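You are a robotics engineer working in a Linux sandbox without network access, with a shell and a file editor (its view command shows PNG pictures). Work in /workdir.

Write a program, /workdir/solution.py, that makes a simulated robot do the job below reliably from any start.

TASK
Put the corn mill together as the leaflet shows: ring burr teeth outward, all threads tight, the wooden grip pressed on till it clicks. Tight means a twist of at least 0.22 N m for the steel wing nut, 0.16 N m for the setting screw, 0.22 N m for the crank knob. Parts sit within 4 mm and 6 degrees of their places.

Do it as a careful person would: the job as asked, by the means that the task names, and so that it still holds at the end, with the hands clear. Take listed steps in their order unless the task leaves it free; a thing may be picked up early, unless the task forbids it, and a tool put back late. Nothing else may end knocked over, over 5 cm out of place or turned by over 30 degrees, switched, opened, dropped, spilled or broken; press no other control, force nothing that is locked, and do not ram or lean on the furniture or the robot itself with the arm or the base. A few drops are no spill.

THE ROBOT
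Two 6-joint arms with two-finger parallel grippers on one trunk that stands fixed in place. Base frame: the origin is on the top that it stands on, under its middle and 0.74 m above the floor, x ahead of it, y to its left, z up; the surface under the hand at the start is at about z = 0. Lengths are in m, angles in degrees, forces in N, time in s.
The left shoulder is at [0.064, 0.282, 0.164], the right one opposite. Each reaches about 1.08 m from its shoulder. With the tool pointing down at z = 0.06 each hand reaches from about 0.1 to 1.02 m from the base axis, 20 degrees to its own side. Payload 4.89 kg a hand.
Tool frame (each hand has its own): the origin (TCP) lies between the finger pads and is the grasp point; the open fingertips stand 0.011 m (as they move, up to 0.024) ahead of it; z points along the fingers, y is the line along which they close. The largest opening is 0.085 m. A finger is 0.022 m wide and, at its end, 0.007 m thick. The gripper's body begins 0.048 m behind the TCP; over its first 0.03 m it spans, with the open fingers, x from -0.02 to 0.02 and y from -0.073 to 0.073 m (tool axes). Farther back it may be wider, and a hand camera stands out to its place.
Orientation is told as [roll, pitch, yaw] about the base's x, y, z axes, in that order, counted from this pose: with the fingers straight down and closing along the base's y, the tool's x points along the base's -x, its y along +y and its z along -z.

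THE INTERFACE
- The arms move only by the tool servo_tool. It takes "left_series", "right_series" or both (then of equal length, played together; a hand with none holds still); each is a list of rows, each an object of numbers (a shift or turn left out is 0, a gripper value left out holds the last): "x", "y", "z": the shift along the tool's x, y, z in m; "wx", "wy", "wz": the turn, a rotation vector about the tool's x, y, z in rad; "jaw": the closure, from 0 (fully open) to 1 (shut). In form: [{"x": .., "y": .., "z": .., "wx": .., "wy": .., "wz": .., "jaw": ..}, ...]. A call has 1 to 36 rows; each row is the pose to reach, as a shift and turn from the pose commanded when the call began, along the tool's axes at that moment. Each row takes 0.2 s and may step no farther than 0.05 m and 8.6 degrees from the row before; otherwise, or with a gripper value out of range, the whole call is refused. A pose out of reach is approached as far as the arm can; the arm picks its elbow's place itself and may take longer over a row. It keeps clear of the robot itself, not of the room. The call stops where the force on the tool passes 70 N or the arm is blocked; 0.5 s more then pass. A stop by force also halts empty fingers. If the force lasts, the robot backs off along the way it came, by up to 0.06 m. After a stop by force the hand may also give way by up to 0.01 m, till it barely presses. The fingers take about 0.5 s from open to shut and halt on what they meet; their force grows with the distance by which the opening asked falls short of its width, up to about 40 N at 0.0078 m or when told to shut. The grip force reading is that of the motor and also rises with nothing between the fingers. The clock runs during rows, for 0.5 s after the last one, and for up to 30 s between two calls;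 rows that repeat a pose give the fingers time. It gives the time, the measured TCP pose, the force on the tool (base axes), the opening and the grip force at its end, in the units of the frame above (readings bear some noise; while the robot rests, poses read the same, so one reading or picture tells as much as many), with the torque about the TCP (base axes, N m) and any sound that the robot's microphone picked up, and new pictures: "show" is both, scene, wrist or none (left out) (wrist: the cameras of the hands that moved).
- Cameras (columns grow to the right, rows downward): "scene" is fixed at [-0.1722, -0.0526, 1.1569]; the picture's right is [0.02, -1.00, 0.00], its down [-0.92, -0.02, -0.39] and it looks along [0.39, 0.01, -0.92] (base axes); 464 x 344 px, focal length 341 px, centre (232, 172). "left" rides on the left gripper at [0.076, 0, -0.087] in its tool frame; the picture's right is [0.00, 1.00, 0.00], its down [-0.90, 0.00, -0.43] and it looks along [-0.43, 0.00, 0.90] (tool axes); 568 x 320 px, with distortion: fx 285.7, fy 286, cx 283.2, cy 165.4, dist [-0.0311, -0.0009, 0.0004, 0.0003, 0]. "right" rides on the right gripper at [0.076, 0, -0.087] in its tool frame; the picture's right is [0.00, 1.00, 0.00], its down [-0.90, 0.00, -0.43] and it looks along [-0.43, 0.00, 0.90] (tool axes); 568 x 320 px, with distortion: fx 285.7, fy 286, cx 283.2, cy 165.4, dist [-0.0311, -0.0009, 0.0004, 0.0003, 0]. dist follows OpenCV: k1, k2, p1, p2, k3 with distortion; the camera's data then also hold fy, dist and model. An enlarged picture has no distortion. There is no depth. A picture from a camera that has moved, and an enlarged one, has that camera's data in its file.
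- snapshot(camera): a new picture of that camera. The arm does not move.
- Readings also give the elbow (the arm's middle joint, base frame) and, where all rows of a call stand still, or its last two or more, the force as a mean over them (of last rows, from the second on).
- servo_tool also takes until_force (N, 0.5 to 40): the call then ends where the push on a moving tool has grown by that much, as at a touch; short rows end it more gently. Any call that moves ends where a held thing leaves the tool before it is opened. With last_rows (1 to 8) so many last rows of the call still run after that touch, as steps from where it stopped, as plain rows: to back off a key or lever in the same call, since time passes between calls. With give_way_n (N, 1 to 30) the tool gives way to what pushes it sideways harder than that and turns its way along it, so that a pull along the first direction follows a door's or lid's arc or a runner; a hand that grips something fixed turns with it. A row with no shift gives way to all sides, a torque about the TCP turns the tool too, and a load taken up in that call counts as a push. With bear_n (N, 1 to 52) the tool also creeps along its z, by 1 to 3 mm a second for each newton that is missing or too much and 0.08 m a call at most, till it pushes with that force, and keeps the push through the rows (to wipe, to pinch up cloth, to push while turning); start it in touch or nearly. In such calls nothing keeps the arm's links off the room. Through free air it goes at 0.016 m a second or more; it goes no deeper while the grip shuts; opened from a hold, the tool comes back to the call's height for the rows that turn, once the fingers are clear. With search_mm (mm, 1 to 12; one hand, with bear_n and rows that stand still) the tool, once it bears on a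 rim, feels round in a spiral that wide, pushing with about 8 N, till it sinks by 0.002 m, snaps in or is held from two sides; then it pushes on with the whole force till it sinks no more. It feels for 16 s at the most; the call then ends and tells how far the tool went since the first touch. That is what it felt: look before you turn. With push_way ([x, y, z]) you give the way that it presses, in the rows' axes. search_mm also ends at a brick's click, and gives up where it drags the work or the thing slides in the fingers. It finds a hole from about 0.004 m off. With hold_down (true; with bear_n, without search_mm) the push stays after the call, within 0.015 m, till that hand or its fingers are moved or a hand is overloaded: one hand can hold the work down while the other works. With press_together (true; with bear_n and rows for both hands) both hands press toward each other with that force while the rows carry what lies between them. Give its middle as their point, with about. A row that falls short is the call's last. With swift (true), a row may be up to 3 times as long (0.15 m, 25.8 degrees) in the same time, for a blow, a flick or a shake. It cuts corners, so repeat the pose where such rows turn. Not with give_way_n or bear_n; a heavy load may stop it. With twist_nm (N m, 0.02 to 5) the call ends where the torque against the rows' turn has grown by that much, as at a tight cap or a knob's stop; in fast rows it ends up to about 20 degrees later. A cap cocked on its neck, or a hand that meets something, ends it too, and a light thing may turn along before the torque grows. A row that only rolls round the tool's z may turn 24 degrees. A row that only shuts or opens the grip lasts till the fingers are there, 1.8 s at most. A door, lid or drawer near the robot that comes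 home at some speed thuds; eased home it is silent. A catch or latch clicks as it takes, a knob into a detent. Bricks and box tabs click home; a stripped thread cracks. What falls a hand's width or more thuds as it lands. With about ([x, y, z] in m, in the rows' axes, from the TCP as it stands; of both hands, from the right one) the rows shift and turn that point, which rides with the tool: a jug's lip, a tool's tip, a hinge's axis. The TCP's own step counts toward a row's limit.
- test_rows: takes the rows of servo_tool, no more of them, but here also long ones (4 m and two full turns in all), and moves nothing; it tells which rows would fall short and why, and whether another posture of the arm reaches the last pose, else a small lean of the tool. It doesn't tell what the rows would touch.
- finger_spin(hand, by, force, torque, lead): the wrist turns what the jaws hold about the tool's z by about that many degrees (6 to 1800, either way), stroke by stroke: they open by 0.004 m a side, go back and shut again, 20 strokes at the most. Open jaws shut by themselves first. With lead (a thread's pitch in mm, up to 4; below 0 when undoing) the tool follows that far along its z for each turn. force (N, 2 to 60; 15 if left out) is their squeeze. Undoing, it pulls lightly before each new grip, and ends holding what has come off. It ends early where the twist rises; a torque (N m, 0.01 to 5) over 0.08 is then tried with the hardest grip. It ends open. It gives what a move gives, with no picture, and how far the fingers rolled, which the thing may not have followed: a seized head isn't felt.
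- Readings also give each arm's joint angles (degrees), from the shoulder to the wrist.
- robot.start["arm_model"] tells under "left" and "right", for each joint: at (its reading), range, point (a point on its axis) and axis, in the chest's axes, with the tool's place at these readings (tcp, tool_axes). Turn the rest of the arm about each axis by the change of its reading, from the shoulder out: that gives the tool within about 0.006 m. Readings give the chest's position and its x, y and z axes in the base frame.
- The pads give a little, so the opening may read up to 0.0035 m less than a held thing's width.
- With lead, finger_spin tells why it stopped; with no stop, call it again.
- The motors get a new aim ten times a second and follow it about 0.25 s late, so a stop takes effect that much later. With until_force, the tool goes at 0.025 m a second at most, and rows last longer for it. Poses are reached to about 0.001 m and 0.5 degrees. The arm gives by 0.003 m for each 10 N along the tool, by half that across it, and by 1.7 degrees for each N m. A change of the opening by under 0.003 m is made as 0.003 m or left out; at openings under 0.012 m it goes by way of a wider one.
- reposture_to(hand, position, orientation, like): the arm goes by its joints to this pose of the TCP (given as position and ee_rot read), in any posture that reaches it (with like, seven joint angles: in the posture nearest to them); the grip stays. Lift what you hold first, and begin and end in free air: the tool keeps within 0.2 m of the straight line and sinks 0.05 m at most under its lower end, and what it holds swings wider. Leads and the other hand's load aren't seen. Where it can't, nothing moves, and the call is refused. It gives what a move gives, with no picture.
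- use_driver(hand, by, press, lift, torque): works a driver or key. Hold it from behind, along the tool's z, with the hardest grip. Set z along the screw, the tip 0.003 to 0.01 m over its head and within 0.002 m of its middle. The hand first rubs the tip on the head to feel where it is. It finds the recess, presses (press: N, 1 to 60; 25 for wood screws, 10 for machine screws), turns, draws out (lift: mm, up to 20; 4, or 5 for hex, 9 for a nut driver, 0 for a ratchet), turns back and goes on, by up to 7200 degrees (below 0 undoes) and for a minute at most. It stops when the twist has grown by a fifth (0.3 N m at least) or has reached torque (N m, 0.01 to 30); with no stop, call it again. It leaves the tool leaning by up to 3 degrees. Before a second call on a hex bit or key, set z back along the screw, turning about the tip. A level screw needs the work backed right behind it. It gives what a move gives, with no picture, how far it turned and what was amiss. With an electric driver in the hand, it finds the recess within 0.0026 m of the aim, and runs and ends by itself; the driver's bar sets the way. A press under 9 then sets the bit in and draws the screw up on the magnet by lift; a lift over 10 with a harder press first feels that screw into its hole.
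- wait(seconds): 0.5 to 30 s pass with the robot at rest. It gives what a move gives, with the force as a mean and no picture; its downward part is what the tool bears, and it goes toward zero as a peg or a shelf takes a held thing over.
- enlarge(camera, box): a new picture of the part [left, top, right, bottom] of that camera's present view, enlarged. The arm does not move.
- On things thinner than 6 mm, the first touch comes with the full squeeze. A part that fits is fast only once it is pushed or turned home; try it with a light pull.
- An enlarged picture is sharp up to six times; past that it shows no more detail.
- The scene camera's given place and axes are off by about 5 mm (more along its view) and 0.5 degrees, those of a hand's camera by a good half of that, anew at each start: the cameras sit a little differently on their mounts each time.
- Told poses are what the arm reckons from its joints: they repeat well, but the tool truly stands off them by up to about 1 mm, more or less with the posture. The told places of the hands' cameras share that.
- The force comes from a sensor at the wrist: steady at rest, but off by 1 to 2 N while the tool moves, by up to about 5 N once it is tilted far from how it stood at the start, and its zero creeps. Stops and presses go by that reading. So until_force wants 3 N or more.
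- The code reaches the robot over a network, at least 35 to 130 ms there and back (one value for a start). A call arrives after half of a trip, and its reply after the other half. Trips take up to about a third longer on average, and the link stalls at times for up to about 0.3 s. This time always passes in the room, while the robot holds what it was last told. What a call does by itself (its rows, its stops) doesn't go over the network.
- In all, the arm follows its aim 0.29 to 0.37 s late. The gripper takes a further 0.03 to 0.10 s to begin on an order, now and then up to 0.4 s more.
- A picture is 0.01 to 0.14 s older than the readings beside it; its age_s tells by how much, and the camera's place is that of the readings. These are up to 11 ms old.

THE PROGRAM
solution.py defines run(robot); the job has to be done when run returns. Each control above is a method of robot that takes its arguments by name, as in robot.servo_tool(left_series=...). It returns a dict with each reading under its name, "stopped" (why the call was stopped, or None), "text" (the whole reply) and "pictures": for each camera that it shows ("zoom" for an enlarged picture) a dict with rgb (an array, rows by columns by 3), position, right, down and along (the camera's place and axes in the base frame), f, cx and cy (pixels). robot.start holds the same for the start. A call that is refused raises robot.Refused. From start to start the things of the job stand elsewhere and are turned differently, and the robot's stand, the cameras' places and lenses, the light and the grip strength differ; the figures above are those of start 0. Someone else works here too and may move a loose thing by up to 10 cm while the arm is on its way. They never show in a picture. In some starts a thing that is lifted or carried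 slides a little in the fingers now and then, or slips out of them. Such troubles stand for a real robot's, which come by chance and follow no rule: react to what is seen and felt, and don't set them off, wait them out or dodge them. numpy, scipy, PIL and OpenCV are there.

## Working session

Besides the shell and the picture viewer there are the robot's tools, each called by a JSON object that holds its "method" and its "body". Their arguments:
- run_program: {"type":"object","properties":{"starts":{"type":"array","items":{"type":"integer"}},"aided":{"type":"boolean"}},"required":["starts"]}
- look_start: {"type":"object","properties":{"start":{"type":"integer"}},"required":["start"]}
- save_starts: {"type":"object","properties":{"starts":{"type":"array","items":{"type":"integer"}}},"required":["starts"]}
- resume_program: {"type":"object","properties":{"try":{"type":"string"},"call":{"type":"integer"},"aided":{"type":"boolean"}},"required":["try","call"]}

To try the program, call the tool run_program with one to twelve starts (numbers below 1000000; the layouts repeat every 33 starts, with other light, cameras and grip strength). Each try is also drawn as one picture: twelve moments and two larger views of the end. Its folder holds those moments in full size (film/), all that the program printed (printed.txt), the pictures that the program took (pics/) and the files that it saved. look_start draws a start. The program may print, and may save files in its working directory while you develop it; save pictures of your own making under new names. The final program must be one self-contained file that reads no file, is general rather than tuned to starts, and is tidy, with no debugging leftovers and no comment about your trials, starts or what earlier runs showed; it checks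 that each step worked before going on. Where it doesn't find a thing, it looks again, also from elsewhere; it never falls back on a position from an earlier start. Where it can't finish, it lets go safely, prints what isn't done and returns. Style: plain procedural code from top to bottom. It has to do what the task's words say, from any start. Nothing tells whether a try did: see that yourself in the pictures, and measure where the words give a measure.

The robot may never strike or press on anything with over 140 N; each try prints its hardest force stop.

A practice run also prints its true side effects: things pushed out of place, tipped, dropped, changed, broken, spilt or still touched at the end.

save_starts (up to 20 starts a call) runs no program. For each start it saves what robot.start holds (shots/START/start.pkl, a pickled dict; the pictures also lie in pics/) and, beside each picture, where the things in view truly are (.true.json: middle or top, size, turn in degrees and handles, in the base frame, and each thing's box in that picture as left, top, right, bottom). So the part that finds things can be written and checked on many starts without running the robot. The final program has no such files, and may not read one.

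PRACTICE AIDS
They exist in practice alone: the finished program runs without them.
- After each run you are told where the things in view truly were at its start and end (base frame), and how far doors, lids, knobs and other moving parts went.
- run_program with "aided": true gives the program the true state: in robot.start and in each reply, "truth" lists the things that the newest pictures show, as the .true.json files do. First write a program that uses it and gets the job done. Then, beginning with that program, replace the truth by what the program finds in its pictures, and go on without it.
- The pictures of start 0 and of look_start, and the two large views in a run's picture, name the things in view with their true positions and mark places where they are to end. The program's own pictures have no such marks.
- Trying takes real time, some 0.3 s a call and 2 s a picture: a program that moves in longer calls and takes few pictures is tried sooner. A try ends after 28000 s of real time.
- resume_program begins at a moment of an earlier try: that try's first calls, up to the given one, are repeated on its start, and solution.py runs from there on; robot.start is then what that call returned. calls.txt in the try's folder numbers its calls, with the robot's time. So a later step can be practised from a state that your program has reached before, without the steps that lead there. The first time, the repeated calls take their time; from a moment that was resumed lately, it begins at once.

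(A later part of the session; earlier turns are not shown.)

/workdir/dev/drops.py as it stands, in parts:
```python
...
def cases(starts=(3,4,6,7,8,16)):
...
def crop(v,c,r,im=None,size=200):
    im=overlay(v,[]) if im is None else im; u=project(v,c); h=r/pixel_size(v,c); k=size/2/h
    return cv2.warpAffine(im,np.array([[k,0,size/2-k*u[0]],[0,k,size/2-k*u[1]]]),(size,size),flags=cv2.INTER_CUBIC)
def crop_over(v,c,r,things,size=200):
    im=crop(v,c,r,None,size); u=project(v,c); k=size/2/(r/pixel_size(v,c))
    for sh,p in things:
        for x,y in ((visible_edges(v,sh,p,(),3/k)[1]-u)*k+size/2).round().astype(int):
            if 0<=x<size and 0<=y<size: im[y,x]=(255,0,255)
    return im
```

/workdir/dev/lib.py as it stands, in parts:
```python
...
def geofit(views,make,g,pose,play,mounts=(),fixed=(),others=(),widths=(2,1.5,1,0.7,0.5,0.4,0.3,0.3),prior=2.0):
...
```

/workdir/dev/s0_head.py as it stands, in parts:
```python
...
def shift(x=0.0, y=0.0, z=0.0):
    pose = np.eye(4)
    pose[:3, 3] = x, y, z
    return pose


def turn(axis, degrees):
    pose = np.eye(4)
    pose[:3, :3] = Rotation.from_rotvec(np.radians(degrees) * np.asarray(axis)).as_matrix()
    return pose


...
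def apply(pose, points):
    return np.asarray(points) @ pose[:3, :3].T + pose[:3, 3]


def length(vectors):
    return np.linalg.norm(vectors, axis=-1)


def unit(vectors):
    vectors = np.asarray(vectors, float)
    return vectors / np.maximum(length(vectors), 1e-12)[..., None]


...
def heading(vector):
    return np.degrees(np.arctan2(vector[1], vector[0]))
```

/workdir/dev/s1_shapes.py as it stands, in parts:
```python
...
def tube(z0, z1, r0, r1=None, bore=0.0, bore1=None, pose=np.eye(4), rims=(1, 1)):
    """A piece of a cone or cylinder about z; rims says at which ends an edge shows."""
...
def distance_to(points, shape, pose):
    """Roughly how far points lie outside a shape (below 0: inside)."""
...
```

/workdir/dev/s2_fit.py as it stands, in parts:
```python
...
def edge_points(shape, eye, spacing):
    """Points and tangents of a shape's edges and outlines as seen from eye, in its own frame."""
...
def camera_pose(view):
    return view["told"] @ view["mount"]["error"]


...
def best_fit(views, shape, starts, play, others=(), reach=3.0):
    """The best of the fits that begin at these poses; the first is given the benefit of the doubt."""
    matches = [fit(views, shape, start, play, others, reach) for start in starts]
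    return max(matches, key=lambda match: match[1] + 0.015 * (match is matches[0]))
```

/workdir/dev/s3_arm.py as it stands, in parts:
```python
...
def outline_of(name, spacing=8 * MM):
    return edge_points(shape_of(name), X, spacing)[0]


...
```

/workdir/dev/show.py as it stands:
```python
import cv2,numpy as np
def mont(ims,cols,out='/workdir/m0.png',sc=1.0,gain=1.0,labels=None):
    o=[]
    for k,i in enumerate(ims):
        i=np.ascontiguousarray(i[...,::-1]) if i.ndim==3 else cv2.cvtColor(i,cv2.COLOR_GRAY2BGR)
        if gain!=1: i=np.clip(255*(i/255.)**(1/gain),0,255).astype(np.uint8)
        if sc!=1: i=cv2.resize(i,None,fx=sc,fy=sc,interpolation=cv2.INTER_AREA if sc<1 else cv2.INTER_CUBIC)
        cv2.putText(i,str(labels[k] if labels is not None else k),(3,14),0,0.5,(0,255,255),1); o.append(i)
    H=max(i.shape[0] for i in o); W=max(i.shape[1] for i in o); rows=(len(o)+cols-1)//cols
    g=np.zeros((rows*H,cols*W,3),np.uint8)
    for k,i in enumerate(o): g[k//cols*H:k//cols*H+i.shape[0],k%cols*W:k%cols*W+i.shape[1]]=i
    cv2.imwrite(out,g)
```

```bash
cd /workdir/dev && cat lib.py drops.py v.py; cat ../lg; nproc; free -g
```

```text
"""dev: loads the source pieces into one namespace"""
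import glob,os,pickle
for _f in sorted(glob.glob('/workdir/dev/s[0-9]*_*.py')): exec(compile(open(_f).read(),_f,'exec'),globals())
from show import mont
np.set_printoptions(precision=4,suppress=True,linewidth=200)
def old_views(name):
    M={h:{'error':np.eye(4)} for h in HANDS}; out=[]
    for v in pickle.load(open(f'/workdir/data/{name}.pkl','rb')):
        T=frame(v['position'],v['along'],v['right']); tool=shift(*v['tool'][0]); tool[:3,:3]=v['tool'][1]
        out.append(dict(rgb=v['rgb'],told=T,f=v['f'],centre=np.array([v['cx'],v['cy']])-0.5,mount=M[v['hand']],maps={},fingers=[],tag=v['tag'],hand=v['hand'],tool=tool,truth=v['truth']))
    return out,M
def overlay(view,things,others=(),sc=1,gain=1.3):
    im=np.clip(255*(view['rgb']/255.)**(1/gain),0,255).astype(np.uint8)
    im=cv2.resize(im,None,fx=sc,fy=sc,interpolation=cv2.INTER_CUBIC)
    for k,(shape,pose) in enumerate(things):
        _,px,_=visible_edges(view,shape,pose,list(others)+[t for j,t in enumerate(things) if j!=k])
        for u in (px+0.5)*sc-0.5:
            x,y=int(round(u[0])),int(round(u[1])); im[y:y+1+(sc>1),x:x+1+(sc>1)]=(0,0,255) if k%2==0 else (255,0,255)
    return im
def geofit(views,make,g,pose,play,mounts=(),fixed=(),others=(),widths=(2,1.5,1,0.7,0.5,0.4,0.3,0.3),prior=2.0):
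    g=dict(g); names=[n for n in g if n not in fixed]
    play=np.r_[play,[3,3,3,.4,.4,.4]*len(mounts)]
    stiff=np.r_[(np.maximum(play,1e-4)*np.resize([MM]*3+[np.pi/180]*3,len(play)))**-2,np.ones(len(names))/prior**2]
    for width in widths:
        terms=[]
        for v in views:
            eye=camera_pose(v)[:3,3]; ps=pixel_size(v,pose[:3,3]); sp=2.5*ps; le=apply(inverse(pose),eye); shape=make(**g)
            P,D=edge_points(shape,le,sp); W=apply(pose,P); px=project(v,W)
            keep=in_picture(v,px)&~hidden(W,eye,[(shape,pose),*others,*v['fingers']])
            if keep.sum()<3: continue
            al=unit(project(v,apply(pose,P+1e-4*D))-px); nr=(al[:,::-1]*[1,-1])[keep]; px=px[keep]
            sl=[project(v,apply(n,P[keep])) for n in small_motions(pose)]
            for m in mounts: sl+=[project(v,W[keep],n) if m is v['mount'] else px for n in small_motions(camera_pose(v))]
            for n in names:
                for e in (1e-5,-1e-5):
                    P2,_=edge_points(make(**{**g,n:g[n]+e}),le,sp)
                    if len(P2)==len(P) and np.abs(P2-P).max()<1e-6: break
                else: P2=P
                sl.append(px+(project(v,apply(pose,P2[keep]))-px)*np.sign(e))
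            J=((np.array(sl)-px)*nr).sum(2).T/1e-5; spread=max(width*MM/ps,0.8)
            terms.append((J,spread,*edge_candidates(v,px,nr,2*spread)))
        step=np.zeros(len(stiff))
        for _ in range(8):
            A=np.diag(stiff); b=0*stiff; res=[]
            for J,spread,off,w in terms:
                w=w*np.exp(-0.5*((off-(J@step)[:,None])/spread)**2); tot=w.sum(1); tg=(w*off).sum(1)/(tot+1e-9); tr=tot/(tot+.15)/(2*spread)**2
                A+=J.T@(J*tr[:,None]); b+=J.T@(tr*tg); res.append(round(float((tot/(tot+.15)*1.15).mean()),2))
            step=np.linalg.solve(A,b)
        pose=pose@from_steps(step[:6])
        for i,m in enumerate(mounts): m['error']=m['error']@from_steps(step[6+6*i:12+6*i])
        for n,d in zip(names,step[len(play):]): g[n]+=d
    print({n:round(float(x),2) for n,x in g.items()}); print('found',res,'at',pose[:3,3],'x',pose[:3,0],'z',pose[:3,2])
    for m in mounts: s=to_steps(m['error']); print('mount',np.round(s[:3]*1000,2),np.round(np.degrees(s[3:]),3))
    return g,pose
SHORT={'ring burr':'ring','mill auger':'auger','hub burr':'hub','mill yoke':'yoke','corn mill crank':'crank','corn hopper':'hopper','setting screw':'screw','crank knob':'knob','leaflet':'leaflet','steel wing nut':'nut','crank grip':'grip','screw block':'block'}
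LOG=[]; LIVE=[]; TRUTH={}; NCALL=[0]
_picture=picture; _call=call
class Spy:
    def __init__(s,robot): s.r=robot; s.start=robot.start; s.Refused=robot.Refused
    def __getattr__(s,control): return lambda **k: spied(s.r,control,**k)
def spied(robot,control,**k):
    r=getattr(robot,control)(**k); NCALL[0]+=1
    ex=[l for l in r['text'].split('\n') if not l.startswith(('left_','right_','chest','time_s','stops so far')) and 'joints allow' not in l and 'times; it has' not in l and 'as much as was asked' not in l and 'torque grew' not in l]
    if ex: log('  call',NCALL[0],control,{a:b for a,b in k.items() if not isinstance(b,list)},ex)
    return r
import time; T0=time.time()
def log(*a):
    if a[0] in('DONE','TROUBLE','found'): a=(*a,f"wall {time.time()-T0:.0f} cpu {time.process_time():.0f} robot {state['readings'].get('time_s',0):.0f}")
    with open('log.txt','a') as f: print(f"[{NCALL[0]} {state['readings'].get('time_s',0):.0f}s]",*a,file=f)
def picture(hand,target,radius):
    v=_picture(hand,target,radius); v['id']=NCALL[0]
    tr=state['readings'].get('truth'); v['truth']=tr
    for old in LIVE[:-20]: old['maps']={}
    for t in tr or []: TRUTH[(SHORT.get(t['name'],t['name']),tuple(t['centre']))]=t
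    LIVE.append(v); LOG.append({**{k:x for k,x in v.items() if k not in('maps','mount','rgb')},'png':cv2.imencode('.png',v['rgb'])[1],'hand':hand,'error':v['mount']['error'].copy(),'things':dict(state['things']),'held':dict(state['held']),'tool':tool_pose(hand),'joints':{h:joints(h) for h in HANDS}})
    return v
def dump(path='views.pkl'):
    for a,b in zip(LOG,LIVE): a['told']=b['told']
    pickle.dump((LOG,TRUTH),open(path,'wb'))
def load(path,fresh=False):
    L,T=pickle.load(open(path,'rb')); M={h:{'error':np.eye(4)} for h in HANDS}
    for v in L: v.update(rgb=cv2.imdecode(v['png'],1),maps={},mount=M[v['hand']] if fresh else {'error':v['error']})
    return L,T,M
def mm(T):
    s=to_steps(T); return f"({s[0]*1e3:.2f} {s[1]*1e3:.2f} {s[2]*1e3:.2f} | {np.degrees(s[3]):.2f} {np.degrees(s[4]):.2f} {np.degrees(s[5]):.2f})"
MID={'auger':(0,0,27.7),'grip':(0,0,35.5),'screw':(0,0,-4),'crank':(-46.5,0,30),'ring':(0,0,4.6),'hub':(0,0,14.5),'yoke':(0,0,9.5),'nut':(0,0,9),'knob':(0,0,10),'hopper':(0,0,45),'block':(0,0,18),'leaflet':(0,0,133)}
def check_things():
    out=[]
    for n in THINGS[1:]:
        if n not in state['things']: out.append(n+' MISSING'); continue
        k=kind_of(n); c=apply(state['things'][n],np.array(MID[k])*MM)
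        e=min([length(c[:2]-t['centre'][:2])*1e3 for (kk,_),t in TRUTH.items() if kk==k],default=-1); out.append(f'{k[:3]} {e:.0f}')
    log('found',' '.join(out))
def save(tag):
    """checkpoint: resume at the logged call number"""
    call('wait',seconds=0.5)
    for m in state['mounts'].values():
        for v in m['views']: v['maps']={}
    os.makedirs('/workdir/data/ck',exist_ok=True)
    pickle.dump(({k:x for k,x in state.items() if k!='robot'},NCALL[0]),open(f"/workdir/data/ck/{tag}.pkl",'wb')); log('CHECKPOINT',tag,os.getcwd(),NCALL[0])
def restore(robot,tag):
    s,NCALL[0]=pickle.load(open(f'/workdir/data/ck/{tag}.pkl','rb')); state.update(s,robot=robot); state['readings'].update(robot.start); warnings.filterwarnings('ignore')
    log('resumed',[mm(inverse(aim(h))@tool_pose(h)) for h in HANDS])
def truth_in_mill(*kinds):
    for t in state['readings'].get('truth') or []:
        if SHORT[t['name']] in kinds: log('   truth',SHORT[t['name']],np.round(apply(inverse(state['things']['mill']),t['centre'])*1e3,1),t['yaw'],t['tilt'])
def spy(h,target,r=0.08,*kinds):
    v=picture(h,target,r); truth_in_mill(*kinds); return v
SNAPS=[]
def snap(tag=''):
    SNAPS.append((tag,NCALL[0],pickle.dumps({**{k:x for k,x in state.items() if k not in('robot','mounts','lenses','readings')},'readings':{k:x for k,x in state['readings'].items() if k!='pictures'}})))
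    pickle.dump(SNAPS,open('snaps.pkl','wb'))
def unsnap(run,i=-1):
    S=pickle.load(open(f'/workdir/runs/{run}/snaps.pkl','rb')); state.update(pickle.loads(S[i][2])); warnings.filterwarnings('ignore'); return [s[:2] for s in S]
_init=Trouble.__init__
def _ti(self,*a):
    _init(self,*a)
    if 'robot' in state: snap(str(a[0]))
Trouble.__init__=_ti
def why(hand,angles,opening=None,load='held'):
    opening=opening_of(hand) if opening is None else opening; load=state['held'][hand] if load=='held' else load
    tools,arm=arm_frames(hand,angles); end=placed_balls(tools,np.vstack([hand_balls(opening),load_balls(load)])); moving=np.concatenate([arm[:,2:],end],1)
    r={'self1':ball_gaps(moving[:,16:],arm[:,:12])[0]-.015,'self2':ball_gaps(end,arm[:,12:17])[0]-.015,'mast':ball_gaps(moving,MAST)[0]-.015,'floor':(moving[...,2]-moving[...,3]).min(),
       'other':ball_gaps(moving[0],all_balls(other(hand),joints(other(hand)),opening_of(other(hand))))-.035}
    for n in state['things']: r[n]=room_around(moving[:,2:],[m for m in state['things'] if m!=n])[0]
    r['under']=10*room_around(arm[:,2:4]+[0,0,0,.02])[0]
    return ' '.join(f'{k} {v*1e3:.0f}' for k,v in sorted(r.items(),key=lambda kv:kv[1])[:3])
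from lib import *
import re
def cases(starts=(3,4,6,7,8,16)):
    for s in starts:
        L,T,M=load(f'/workdir/runs/035_start{s}/views.pkl')
        lines=open(f'/workdir/runs/035_start{s}/log.txt').read().split('\n')
        n0=[int(l[1:].split()[0]) for l in lines if 'LOOKOUTS' in l][0]
        far=[v for v in L if v['id']>n0][:6]
        R=[l for l in lines if 'REST' in l]; ids=[int(l[1:].split()[0]) for l in R]+[1e9]
        for l,a,b in zip(R,ids,ids[1:]):
            w=l.replace('[',' ').replace(']',' ').split()
            yield s,w[3],np.array(w[4:7],float),float(w[7]),float(w[8]),[v for v in L if a<v['id']<=b],far
def crop(v,c,r,im=None,size=200):
    im=overlay(v,[]) if im is None else im; u=project(v,c); h=r/pixel_size(v,c); k=size/2/h
    return cv2.warpAffine(im,np.array([[k,0,size/2-k*u[0]],[0,k,size/2-k*u[1]]]),(size,size),flags=cv2.INTER_CUBIC)
def crop_over(v,c,r,things,size=200):
    im=crop(v,c,r,None,size); u=project(v,c); k=size/2/(r/pixel_size(v,c))
    for sh,p in things:
        for x,y in ((visible_edges(v,sh,p,(),3/k)[1]-u)*k+size/2).round().astype(int):
            if 0<=x<size and 0<=y<size: im[y,x]=(255,0,255)
    return im
"""v.py run ids... : montage with overlays"""
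from lib import *
import sys
a=[x for x in sys.argv[2:] if not x.startswith('--')]; o={x[2]:x[3:] for x in sys.argv if x.startswith('--')}
L,T,M=load(glob.glob(f'/workdir/runs/{sys.argv[1]}*/views.pkl')[0]); print([v['id'] for v in L])
sel=[v for v in L if str(v['id']) in a] if a and not a[0].startswith('-') else L[int(a[0]) if a else 0:]
ims=[]
for v in sel:
    th=[(shape_of(n),p) for n,p in v['things'].items()]+[(shape_of(x[0]),v['fingers'][HANDS.index(h)][1]@x[1]) for h,x in v['held'].items() if x]
    ims.append(overlay(v,th if 'o' in o else [],sc=1))
mont(ims,int(o.get('c',3)),sc=float(o.get('s',0.85)),labels=[v['id'] for v in sel])
#!/bin/bash
# lg RUN [from-pattern] [exclude regex]
awk "/${2:-.}/{f=1} f" /workdir/runs/$1/log.txt | grep -v -E "anchor|${3:-zzzz}" | sed -E 's/  */ /g; s/^\[([0-9]+) [0-9]+s\]/\1/' | cut -c1-230
2
               total        used        free      shared  buff/cache   available
Mem:               3           0           3           0           0           3
Swap:              0           0           0
```

```bash
cd /workdir/dev && cat > t.py <<'E'
from drops import *
ims=[];lab=[]
for s,k,c,yaw,tilt,close,far in cases():
    print(s,k,c,yaw,tilt,len(close),[ (round(length(camera_pose(v)[:3,3]-c),2), round(np.degrees(np.arccos(unit(camera_pose(v)[:3,3]-c)[2])))) for v in close])
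    if k=='knob':
        for v in close: ims.append(crop(v,c,0.028,size=240)); lab.append(f'{s} t{tilt:.0f}')
mont(ims,6,labels=lab)
E
python t.py; cat show.py
```

```text
3 ring [ 0.231 -0.111  0.005] -7.0 0.0 2 [(np.float64(0.3), 8), (np.float64(0.33), 25)]
3 auger [ 0.572 -0.032  0.02 ] -10.0 90.0 2 [(np.float64(0.32), 22), (np.float64(0.32), 22)]
3 hub [ 0.506 -0.003  0.015] -132.0 0.0 2 [(np.float64(0.3), 11), (np.float64(0.31), 18)]
3 yoke [ 0.234 -0.02   0.01 ] -84.0 0.0 2 [(np.float64(0.3), 8), (np.float64(0.33), 25)]
3 crank [0.505 0.191 0.03 ] 46.0 0.0 2 [(np.float64(0.31), 10), (np.float64(0.32), 18)]
3 hopper [0.424 0.378 0.04 ] 16.0 64.0 1 [(np.float64(0.31), 12)]
3 nut [-1.133  0.882 -0.734] -161.0 119.0 0 []
3 nut [0.173 0.038 0.007] 80.0 95.0 1 [(np.float64(0.3), 1)]
3 screw [ 0.367 -0.082  0.008] -170.0 90.0 2 [(np.float64(0.3), 8), (np.float64(0.33), 25)]
3 knob [0.127 0.179 0.016] -58.0 90.0 2 [(np.float64(0.31), 10), (np.float64(0.34), 27)]
3 grip [0.338 0.567 0.015] 129.0 90.0 2 [(np.float64(0.39), 39), (np.float64(0.4), 40)]
4 ring [0.127 0.058 0.012] 69.0 10.0 2 [(np.float64(0.31), 10), (np.float64(0.34), 27)]
4 auger [ 0.484 -0.115  0.02 ] 157.0 90.0 2 [(np.float64(0.3), 8), (np.float64(0.31), 18)]
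4 hub [ 0.261 -0.185  0.015] -167.0 180.0 2 [(np.float64(0.3), 8), (np.float64(0.33), 25)]
4 yoke [0.275 0.023 0.01 ] -156.0 0.0 2 [(np.float64(0.3), 8), (np.float64(0.33), 25)]
4 crank [0.125 0.154 0.03 ] 78.0 0.0 2 [(np.float64(0.31), 11), (np.float64(0.34), 28)]
4 hopper [0.512 0.473 0.04 ] 90.0 64.0 2 [(np.float64(0.34), 27), (np.float64(0.33), 25)]
4 nut [ 0.443 -0.063  0.007] 27.0 95.0 2 [(np.float64(0.3), 8), (np.float64(0.32), 21)]
4 nut [ 0.428 -0.004  0.007] -113.0 95.0 2 [(np.float64(0.3), 8), (np.float64(0.32), 22)]
4 screw [ 0.351 -0.338  0.008] 39.0 90.0 2 [(np.float64(0.3), 8), (np.float64(0.33), 25)]
4 knob [0.363 0.383 0.01 ] 142.0 180.0 1 [(np.float64(0.31), 12)]
4 grip [0.42  0.19  0.014] 149.0 88.0 2 [(np.float64(0.3), 7), (np.float64(0.33), 23)]
6 ring [ 0.234 -0.164  0.005] 164.0 0.0 2 [(np.float64(0.3), 7), (np.float64(0.33), 26)]
6 auger [ 0.399 -0.215  0.02 ] 2.0 90.0 2 [(np.float64(0.3), 7), (np.float64(0.33), 26)]
6 hub [ 0.524 -0.098  0.025] -34.0 13.0 2 [(np.float64(0.3), 13), (np.float64(0.31), 20)]
6 yoke [ 0.503 -0.146  0.01 ] -169.0 0.0 2 [(np.float64(0.3), 9), (np.float64(0.31), 19)]
6 crank [0.45  0.282 0.03 ] -15.0 0.0 2 [(np.float64(0.3), 8), (np.float64(0.32), 21)]
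6 hopper [0.575 0.142 0.04 ] 139.0 64.0 2 [(np.float64(0.32), 23), (np.float64(0.32), 23)]
6 nut [0.455 0.029 0.009] -156.0 0.0 2 [(np.float64(0.3), 7), (np.float64(0.31), 21)]
6 nut [0.273 0.15  0.007] -86.0 95.0 2 [(np.float64(0.3), 8), (np.float64(0.33), 26)]
6 screw [ 0.27  -0.428  0.008] -132.0 90.0 1 [(np.float64(0.32), 19)]
6 knob [0.22  0.14  0.016] 167.0 56.0 2 [(np.float64(0.3), 8), (np.float64(0.33), 26)]
6 grip [0.318 0.373 0.015] -44.0 90.0 2 [(np.float64(0.3), 11), (np.float64(0.33), 26)]
7 ring [ 0.297 -0.174  0.005] 167.0 0.0 2 [(np.float64(0.3), 8), (np.float64(0.33), 25)]
7 auger [ 0.558 -0.167  0.02 ] -5.0 90.0 2 [(np.float64(0.32), 20), (np.float64(0.32), 21)]
7 hub [ 0.606 -0.476  0.022] 55.0 147.0 2 [(np.float64(0.37), 36), (np.float64(0.35), 31)]
7 yoke [ 0.505 -0.274  0.01 ] -170.0 0.0 2 [(np.float64(0.3), 10), (np.float64(0.31), 18)]
7 crank [ 0.138 -0.04   0.03 ] 58.0 0.0 2 [(np.float64(0.3), 8), (np.float64(0.33), 26)]
7 hopper [0.571 0.279 0.04 ] 42.0 64.0 2 [(np.float64(0.32), 22), (np.float64(0.32), 22)]
7 nut [0.271 0.207 0.006] 149.0 119.0 2 [(np.float64(0.3), 8), (np.float64(0.33), 26)]
7 nut [ 0.167 -0.125  0.009] 107.0 0.0 2 [(np.float64(0.3), 3), (np.float64(0.33), 25)]
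7 screw [ 0.316 -0.066  0.008] 58.0 90.0 1 [(np.float64(0.3), 7)]
7 knob [0.2   0.044 0.01 ] -88.0 180.0 2 [(np.float64(0.3), 4), (np.float64(0.33), 25)]
7 grip [0.509 0.335 0.015] 170.0 90.0 2 [(np.float64(0.31), 12), (np.float64(0.32), 19)]
8 ring [ 0.231 -0.234  0.005] -44.0 0.0 2 [(np.float64(0.3), 8), (np.float64(0.33), 25)]
8 auger [ 0.592 -0.321  0.02 ] 2.0 90.0 2 [(np.float64(0.33), 25), (np.float64(0.33), 24)]
8 hub [ 0.082 -0.205  0.015] 76.0 0.0 2 [(np.float64(0.32), 18), (np.float64(0.36), 33)]
8 yoke [ 0.473 -0.327  0.01 ] 130.0 0.0 2 [(np.float64(0.3), 7), (np.float64(0.32), 19)]
8 crank [0.169 0.174 0.03 ] 59.0 0.0 2 [(np.float64(0.29), 2), (np.float64(0.32), 25)]
8 hopper [ 0.421 -0.068  0.04 ] -162.0 64.0 2 [(np.float64(0.3), 7), (np.float64(0.33), 23)]
8 nut [ 0.343 -0.236  0.007] 69.0 95.0 2 [(np.float64(0.3), 7), (np.float64(0.33), 25)]
8 screw [ 0.324 -0.319  0.008] 76.0 90.0 2 [(np.float64(0.3), 7), (np.float64(0.33), 25)]
8 knob [0.464 0.071 0.01 ] 39.0 180.0 2 [(np.float64(0.3), 8), (np.float64(0.31), 20)]
8 grip [ 0.224 -0.096  0.015] -60.0 90.0 2 [(np.float64(0.3), 8), (np.float64(0.33), 25)]
8 nut [ 0.399 -0.23   0.009] -171.0 0.0 2 [(np.float64(0.3), 8), (np.float64(0.33), 25)]
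16 auger [ 0.39  -0.052  0.02 ] 4.0 90.0 2 [(np.float64(0.3), 8), (np.float64(0.33), 25)]
16 hub [0.295 0.026 0.022] -54.0 10.0 2 [(np.float64(0.3), 8), (np.float64(0.33), 25)]
16 yoke [0.181 0.074 0.014] 54.0 21.0 2 [(np.float64(0.3), 1), (np.float64(0.33), 26)]
16 crank [0.451 0.486 0.03 ] -142.0 0.0 1 [(np.float64(0.34), 28)]
16 hopper [0.555 0.371 0.04 ] -177.0 64.0 2 [(np.float64(0.32), 20), (np.float64(0.32), 21)]
16 nut [0.192 0.301 0.009] 8.0 0.0 2 [(np.float64(0.3), 2), (np.float64(0.33), 25)]
16 nut [0.2   0.035 0.017] -99.0 89.0 2 [(np.float64(0.3), 4), (np.float64(0.33), 25)]
16 screw [ 0.433 -0.072  0.008] -5.0 90.0 2 [(np.float64(0.3), 8), (np.float64(0.32), 22)]
16 knob [0.162 0.146 0.012] 49.0 90.0 2 [(np.float64(0.3), 4), (np.float64(0.33), 26)]
16 grip [0.271 0.352 0.014] -22.0 88.0 2 [(np.float64(0.3), 8), (np.float64(0.33), 25)]
import cv2,numpy as np
def mont(ims,cols,out='/workdir/m0.png',sc=1.0,gain=1.0,labels=None):
    o=[]
    for k,i in enumerate(ims):
        i=np.ascontiguousarray(i[...,::-1]) if i.ndim==3 else cv2.cvtColor(i,cv2.COLOR_GRAY2BGR)
        if gain!=1: i=np.clip(255*(i/255.)**(1/gain),0,255).astype(np.uint8)
        if sc!=1: i=cv2.resize(i,None,fx=sc,fy=sc,interpolation=cv2.INTER_AREA if sc<1 else cv2.INTER_CUBIC)
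        cv2.putText(i,str(labels[k] if labels is not None else k),(3,14),0,0.5,(0,255,255),1); o.append(i)
    H=max(i.shape[0] for i in o); W=max(i.shape[1] for i in o); rows=(len(o)+cols-1)//cols
    g=np.zeros((rows*H,cols*W,3),np.uint8)
    for k,i in enumerate(o): g[k//cols*H:k//cols*H+i.shape[0],k%cols*W:k%cols*W+i.shape[1]]=i
    cv2.imwrite(out,g)
```

View /workdir/m0.png

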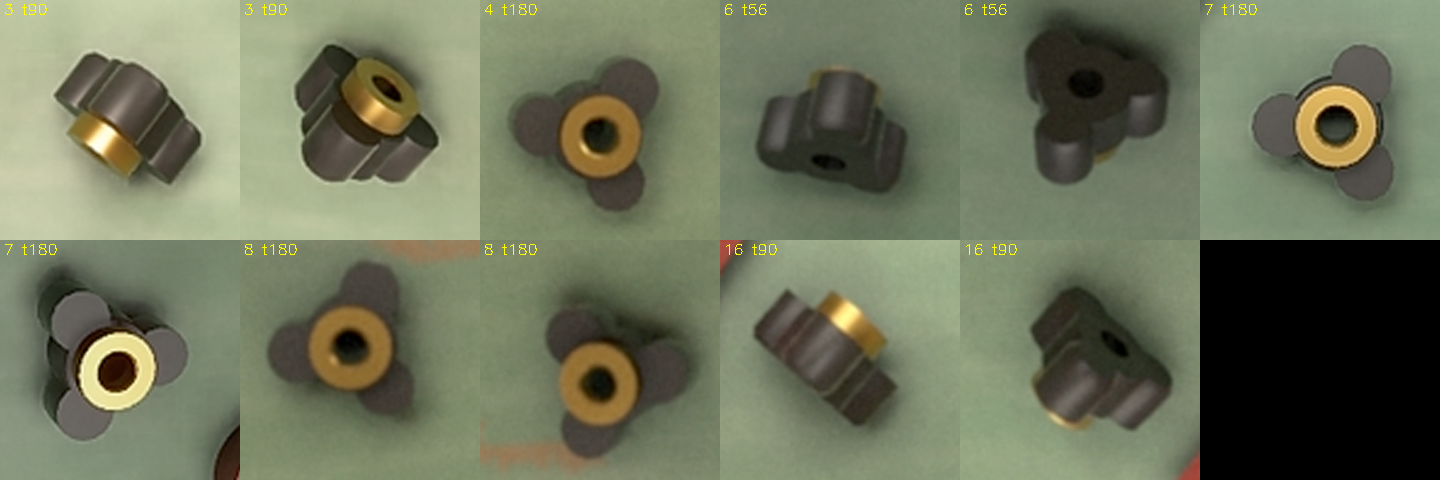

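```bash
cd /workdir/dev && cat > t.py <<'E'
from drops import *
def make(rb=9,zb=6,rc=11,zc=19.8,bore=4.2,rl=6.9,dl=12.5,z0=6,z1=18.8):
    return [tube(0,zb,rb,bore=bore),tube(zb,zc,rc,bore=bore),*[tube(z0,z1,rl,pose=turn(Z,l)@shift(x=dl*MM)) for l in (0,120,240)]]
g0=dict(rb=9,zb=6,rc=11,zc=19.8,bore=4.2,rl=6.9,dl=12.5,z0=6,z1=19.5)
ims=[]
for s,k,c,yaw,tilt,close,far in cases((3,6,7,8,16)):
    if k!='knob': continue
    R=turn(Y,-tilt); P=apply(R,outline_of('knob',MM)); R=shift(z=-P[:,2].min())@R; R=shift(*-apply(R,(0,0,.01))[:2])@R
    st=[shift(c[0]+dx,c[1]+dy)@turn(Z,a)@R for a in range(0,360,15) for dx,dy in ((0,0),)]
    pose,sh=best_fit(close,make(**g0),st,[4,4,4,10,10,10],reach=4.0)
    pose,sh=fit(close,make(**g0),pose,[4,4,4,10,10,10],reach=2.0)
    print(s,tilt,sh)
    g,pose=geofit(close,make,g0,pose,[2,2,2,3,3,3],widths=(1,1,.7,.5,.4,.3,.3))
    for v in close: ims.append(crop_over(v,c,0.026,[(make(**g),pose)],280))
mont(ims,5)
from scipy.spatial import ConvexHull
for kind in ('yoke','crank','nut','screw','knob'):
    P=edge_points([{**s,'rims':(1,1)} for s in SHAPES[kind]],X,0.7*MM)[0]
    lo,hi=P.min(0),P.max(0); G=np.random.default_rng(0).uniform(lo,hi,(200000,3)); com=G[distance_to(G,SHAPES[kind],np.eye(4))<0].mean(0)
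    P=P[ConvexHull(P).vertices]-com
    U=unit(np.random.default_rng(1).normal(size=(400,3))); rng=np.random.default_rng(2)
    h=lambda U:(-(U@P.T)).max(-1)
    for it in range(1500):
        V=unit(U+rng.normal(size=U.shape)*(0.02 if it<1200 else 0.004)); b=h(V)<h(U); U[b]=V[b]
    out={}
    for u in U:
        key=next((k for k in out if np.dot(k,u)>0.99),tuple(u)); out[key]=out.get(key,0)+1
    print(kind,np.round(com*1e3,1),[(round(np.degrees(np.arccos(k[2]))),round(heading(k)),n) for k,n in sorted(out.items(),key=lambda kv:-kv[1]) if n>3])
E
python t.py 2>&1 | cut -c1-250
```

```text
3 90.0 0.7740929030738822
{'rb': 8.76, 'zb': 6.08, 'rc': 10.45, 'zc': 20.16, 'bore': 4.1, 'rl': 6.09, 'dl': 13.22, 'z0': 5.82, 'z1': 19.27}
found [0.68, 0.86] at [0.1346 0.1734 0.0127] x [ 0.0084 -0.0017  1.    ] z [-0.7921  0.6104  0.0077]
6 56.0 0.6988878068565816
{'rb': 7.11, 'zb': 7.58, 'rc': 10.8, 'zc': 20.96, 'bore': 4.13, 'rl': 6.35, 'dl': 12.63, 'z0': 6.62, 'z1': 20.34}
found [0.7, 0.69] at [0.2125 0.1414 0.0076] x [-0.529   0.1294  0.8387] z [ 0.8177 -0.1867  0.5445]
7 180.0 0.816761249614257
{'rb': 9.03, 'zb': -0.01, 'rc': 9.03, 'zc': 25.96, 'bore': 4.63, 'rl': 6.85, 'dl': 12.58, 'z0': 5.68, 'z1': 17.77}
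found [0.9, 0.88] at [0.2006 0.0477 0.0194] x [-0.8796  0.4757 -0.0045] z [ 0.0105  0.01   -0.9999]
8 180.0 0.7572746886318005
{'rb': 9.38, 'zb': 0.05, 'rc': 9.34, 'zc': 20.49, 'bore': 3.83, 'rl': 6.73, 'dl': 12.54, 'z0': 5.93, 'z1': 12.02}
found [0.91, 0.86] at [0.4597 0.0687 0.0191] x [-0.9314  0.3636 -0.016 ] z [ 0.0175  0.001  -0.9998]
16 90.0 0.7694074013928857
{'rb': 8.49, 'zb': 6.44, 'rc': 10.24, 'zc': 20.11, 'bore': 4.03, 'rl': 6.92, 'dl': 11.9, 'z0': 6.21, 'z1': 20.05}
found [0.83, 0.67] at [0.1518 0.1507 0.0132] x [0.0346 0.0176 0.9992] z [ 0.7512 -0.6599 -0.0144]
yoke [-0.  -0.1  4.6] [(0, 178, 124), (180, 50, 119), (103, 0, 49), (105, -180, 37), (90, -180, 36), (90, 0, 25)]
crank [-49.    0.    9.8] [(90, 89, 139), (90, -89, 132), (0, 2, 98), (157, -174, 16), (150, -133, 4)]
nut [-0.  -0.   6.8] [(0, -104, 85), (122, 90, 61), (122, -90, 58), (92, 100, 47), (92, 77, 42), (92, -77, 40), (92, -106, 38), (180, 89, 19), (92, -95, 10)]
screw [-0.1  0.   2.5] [(106, 86, 68), (106, -86, 65), (90, 72, 59), (90, -72, 57), (90, 106, 53), (90, -106, 47), (90, -82, 12), (180, 89, 11), (67, 0, 8), (106, -96, 4), (90, -96, 4), (67, -180, 4)]
knob [-0.  -0.  11.2] [(180, -23, 133), (0, -177, 72), (90, 120, 52), (90, 0, 50), (90, -120, 49), (55, 0, 18), (55, -120, 14), (55, 120, 12)]
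```

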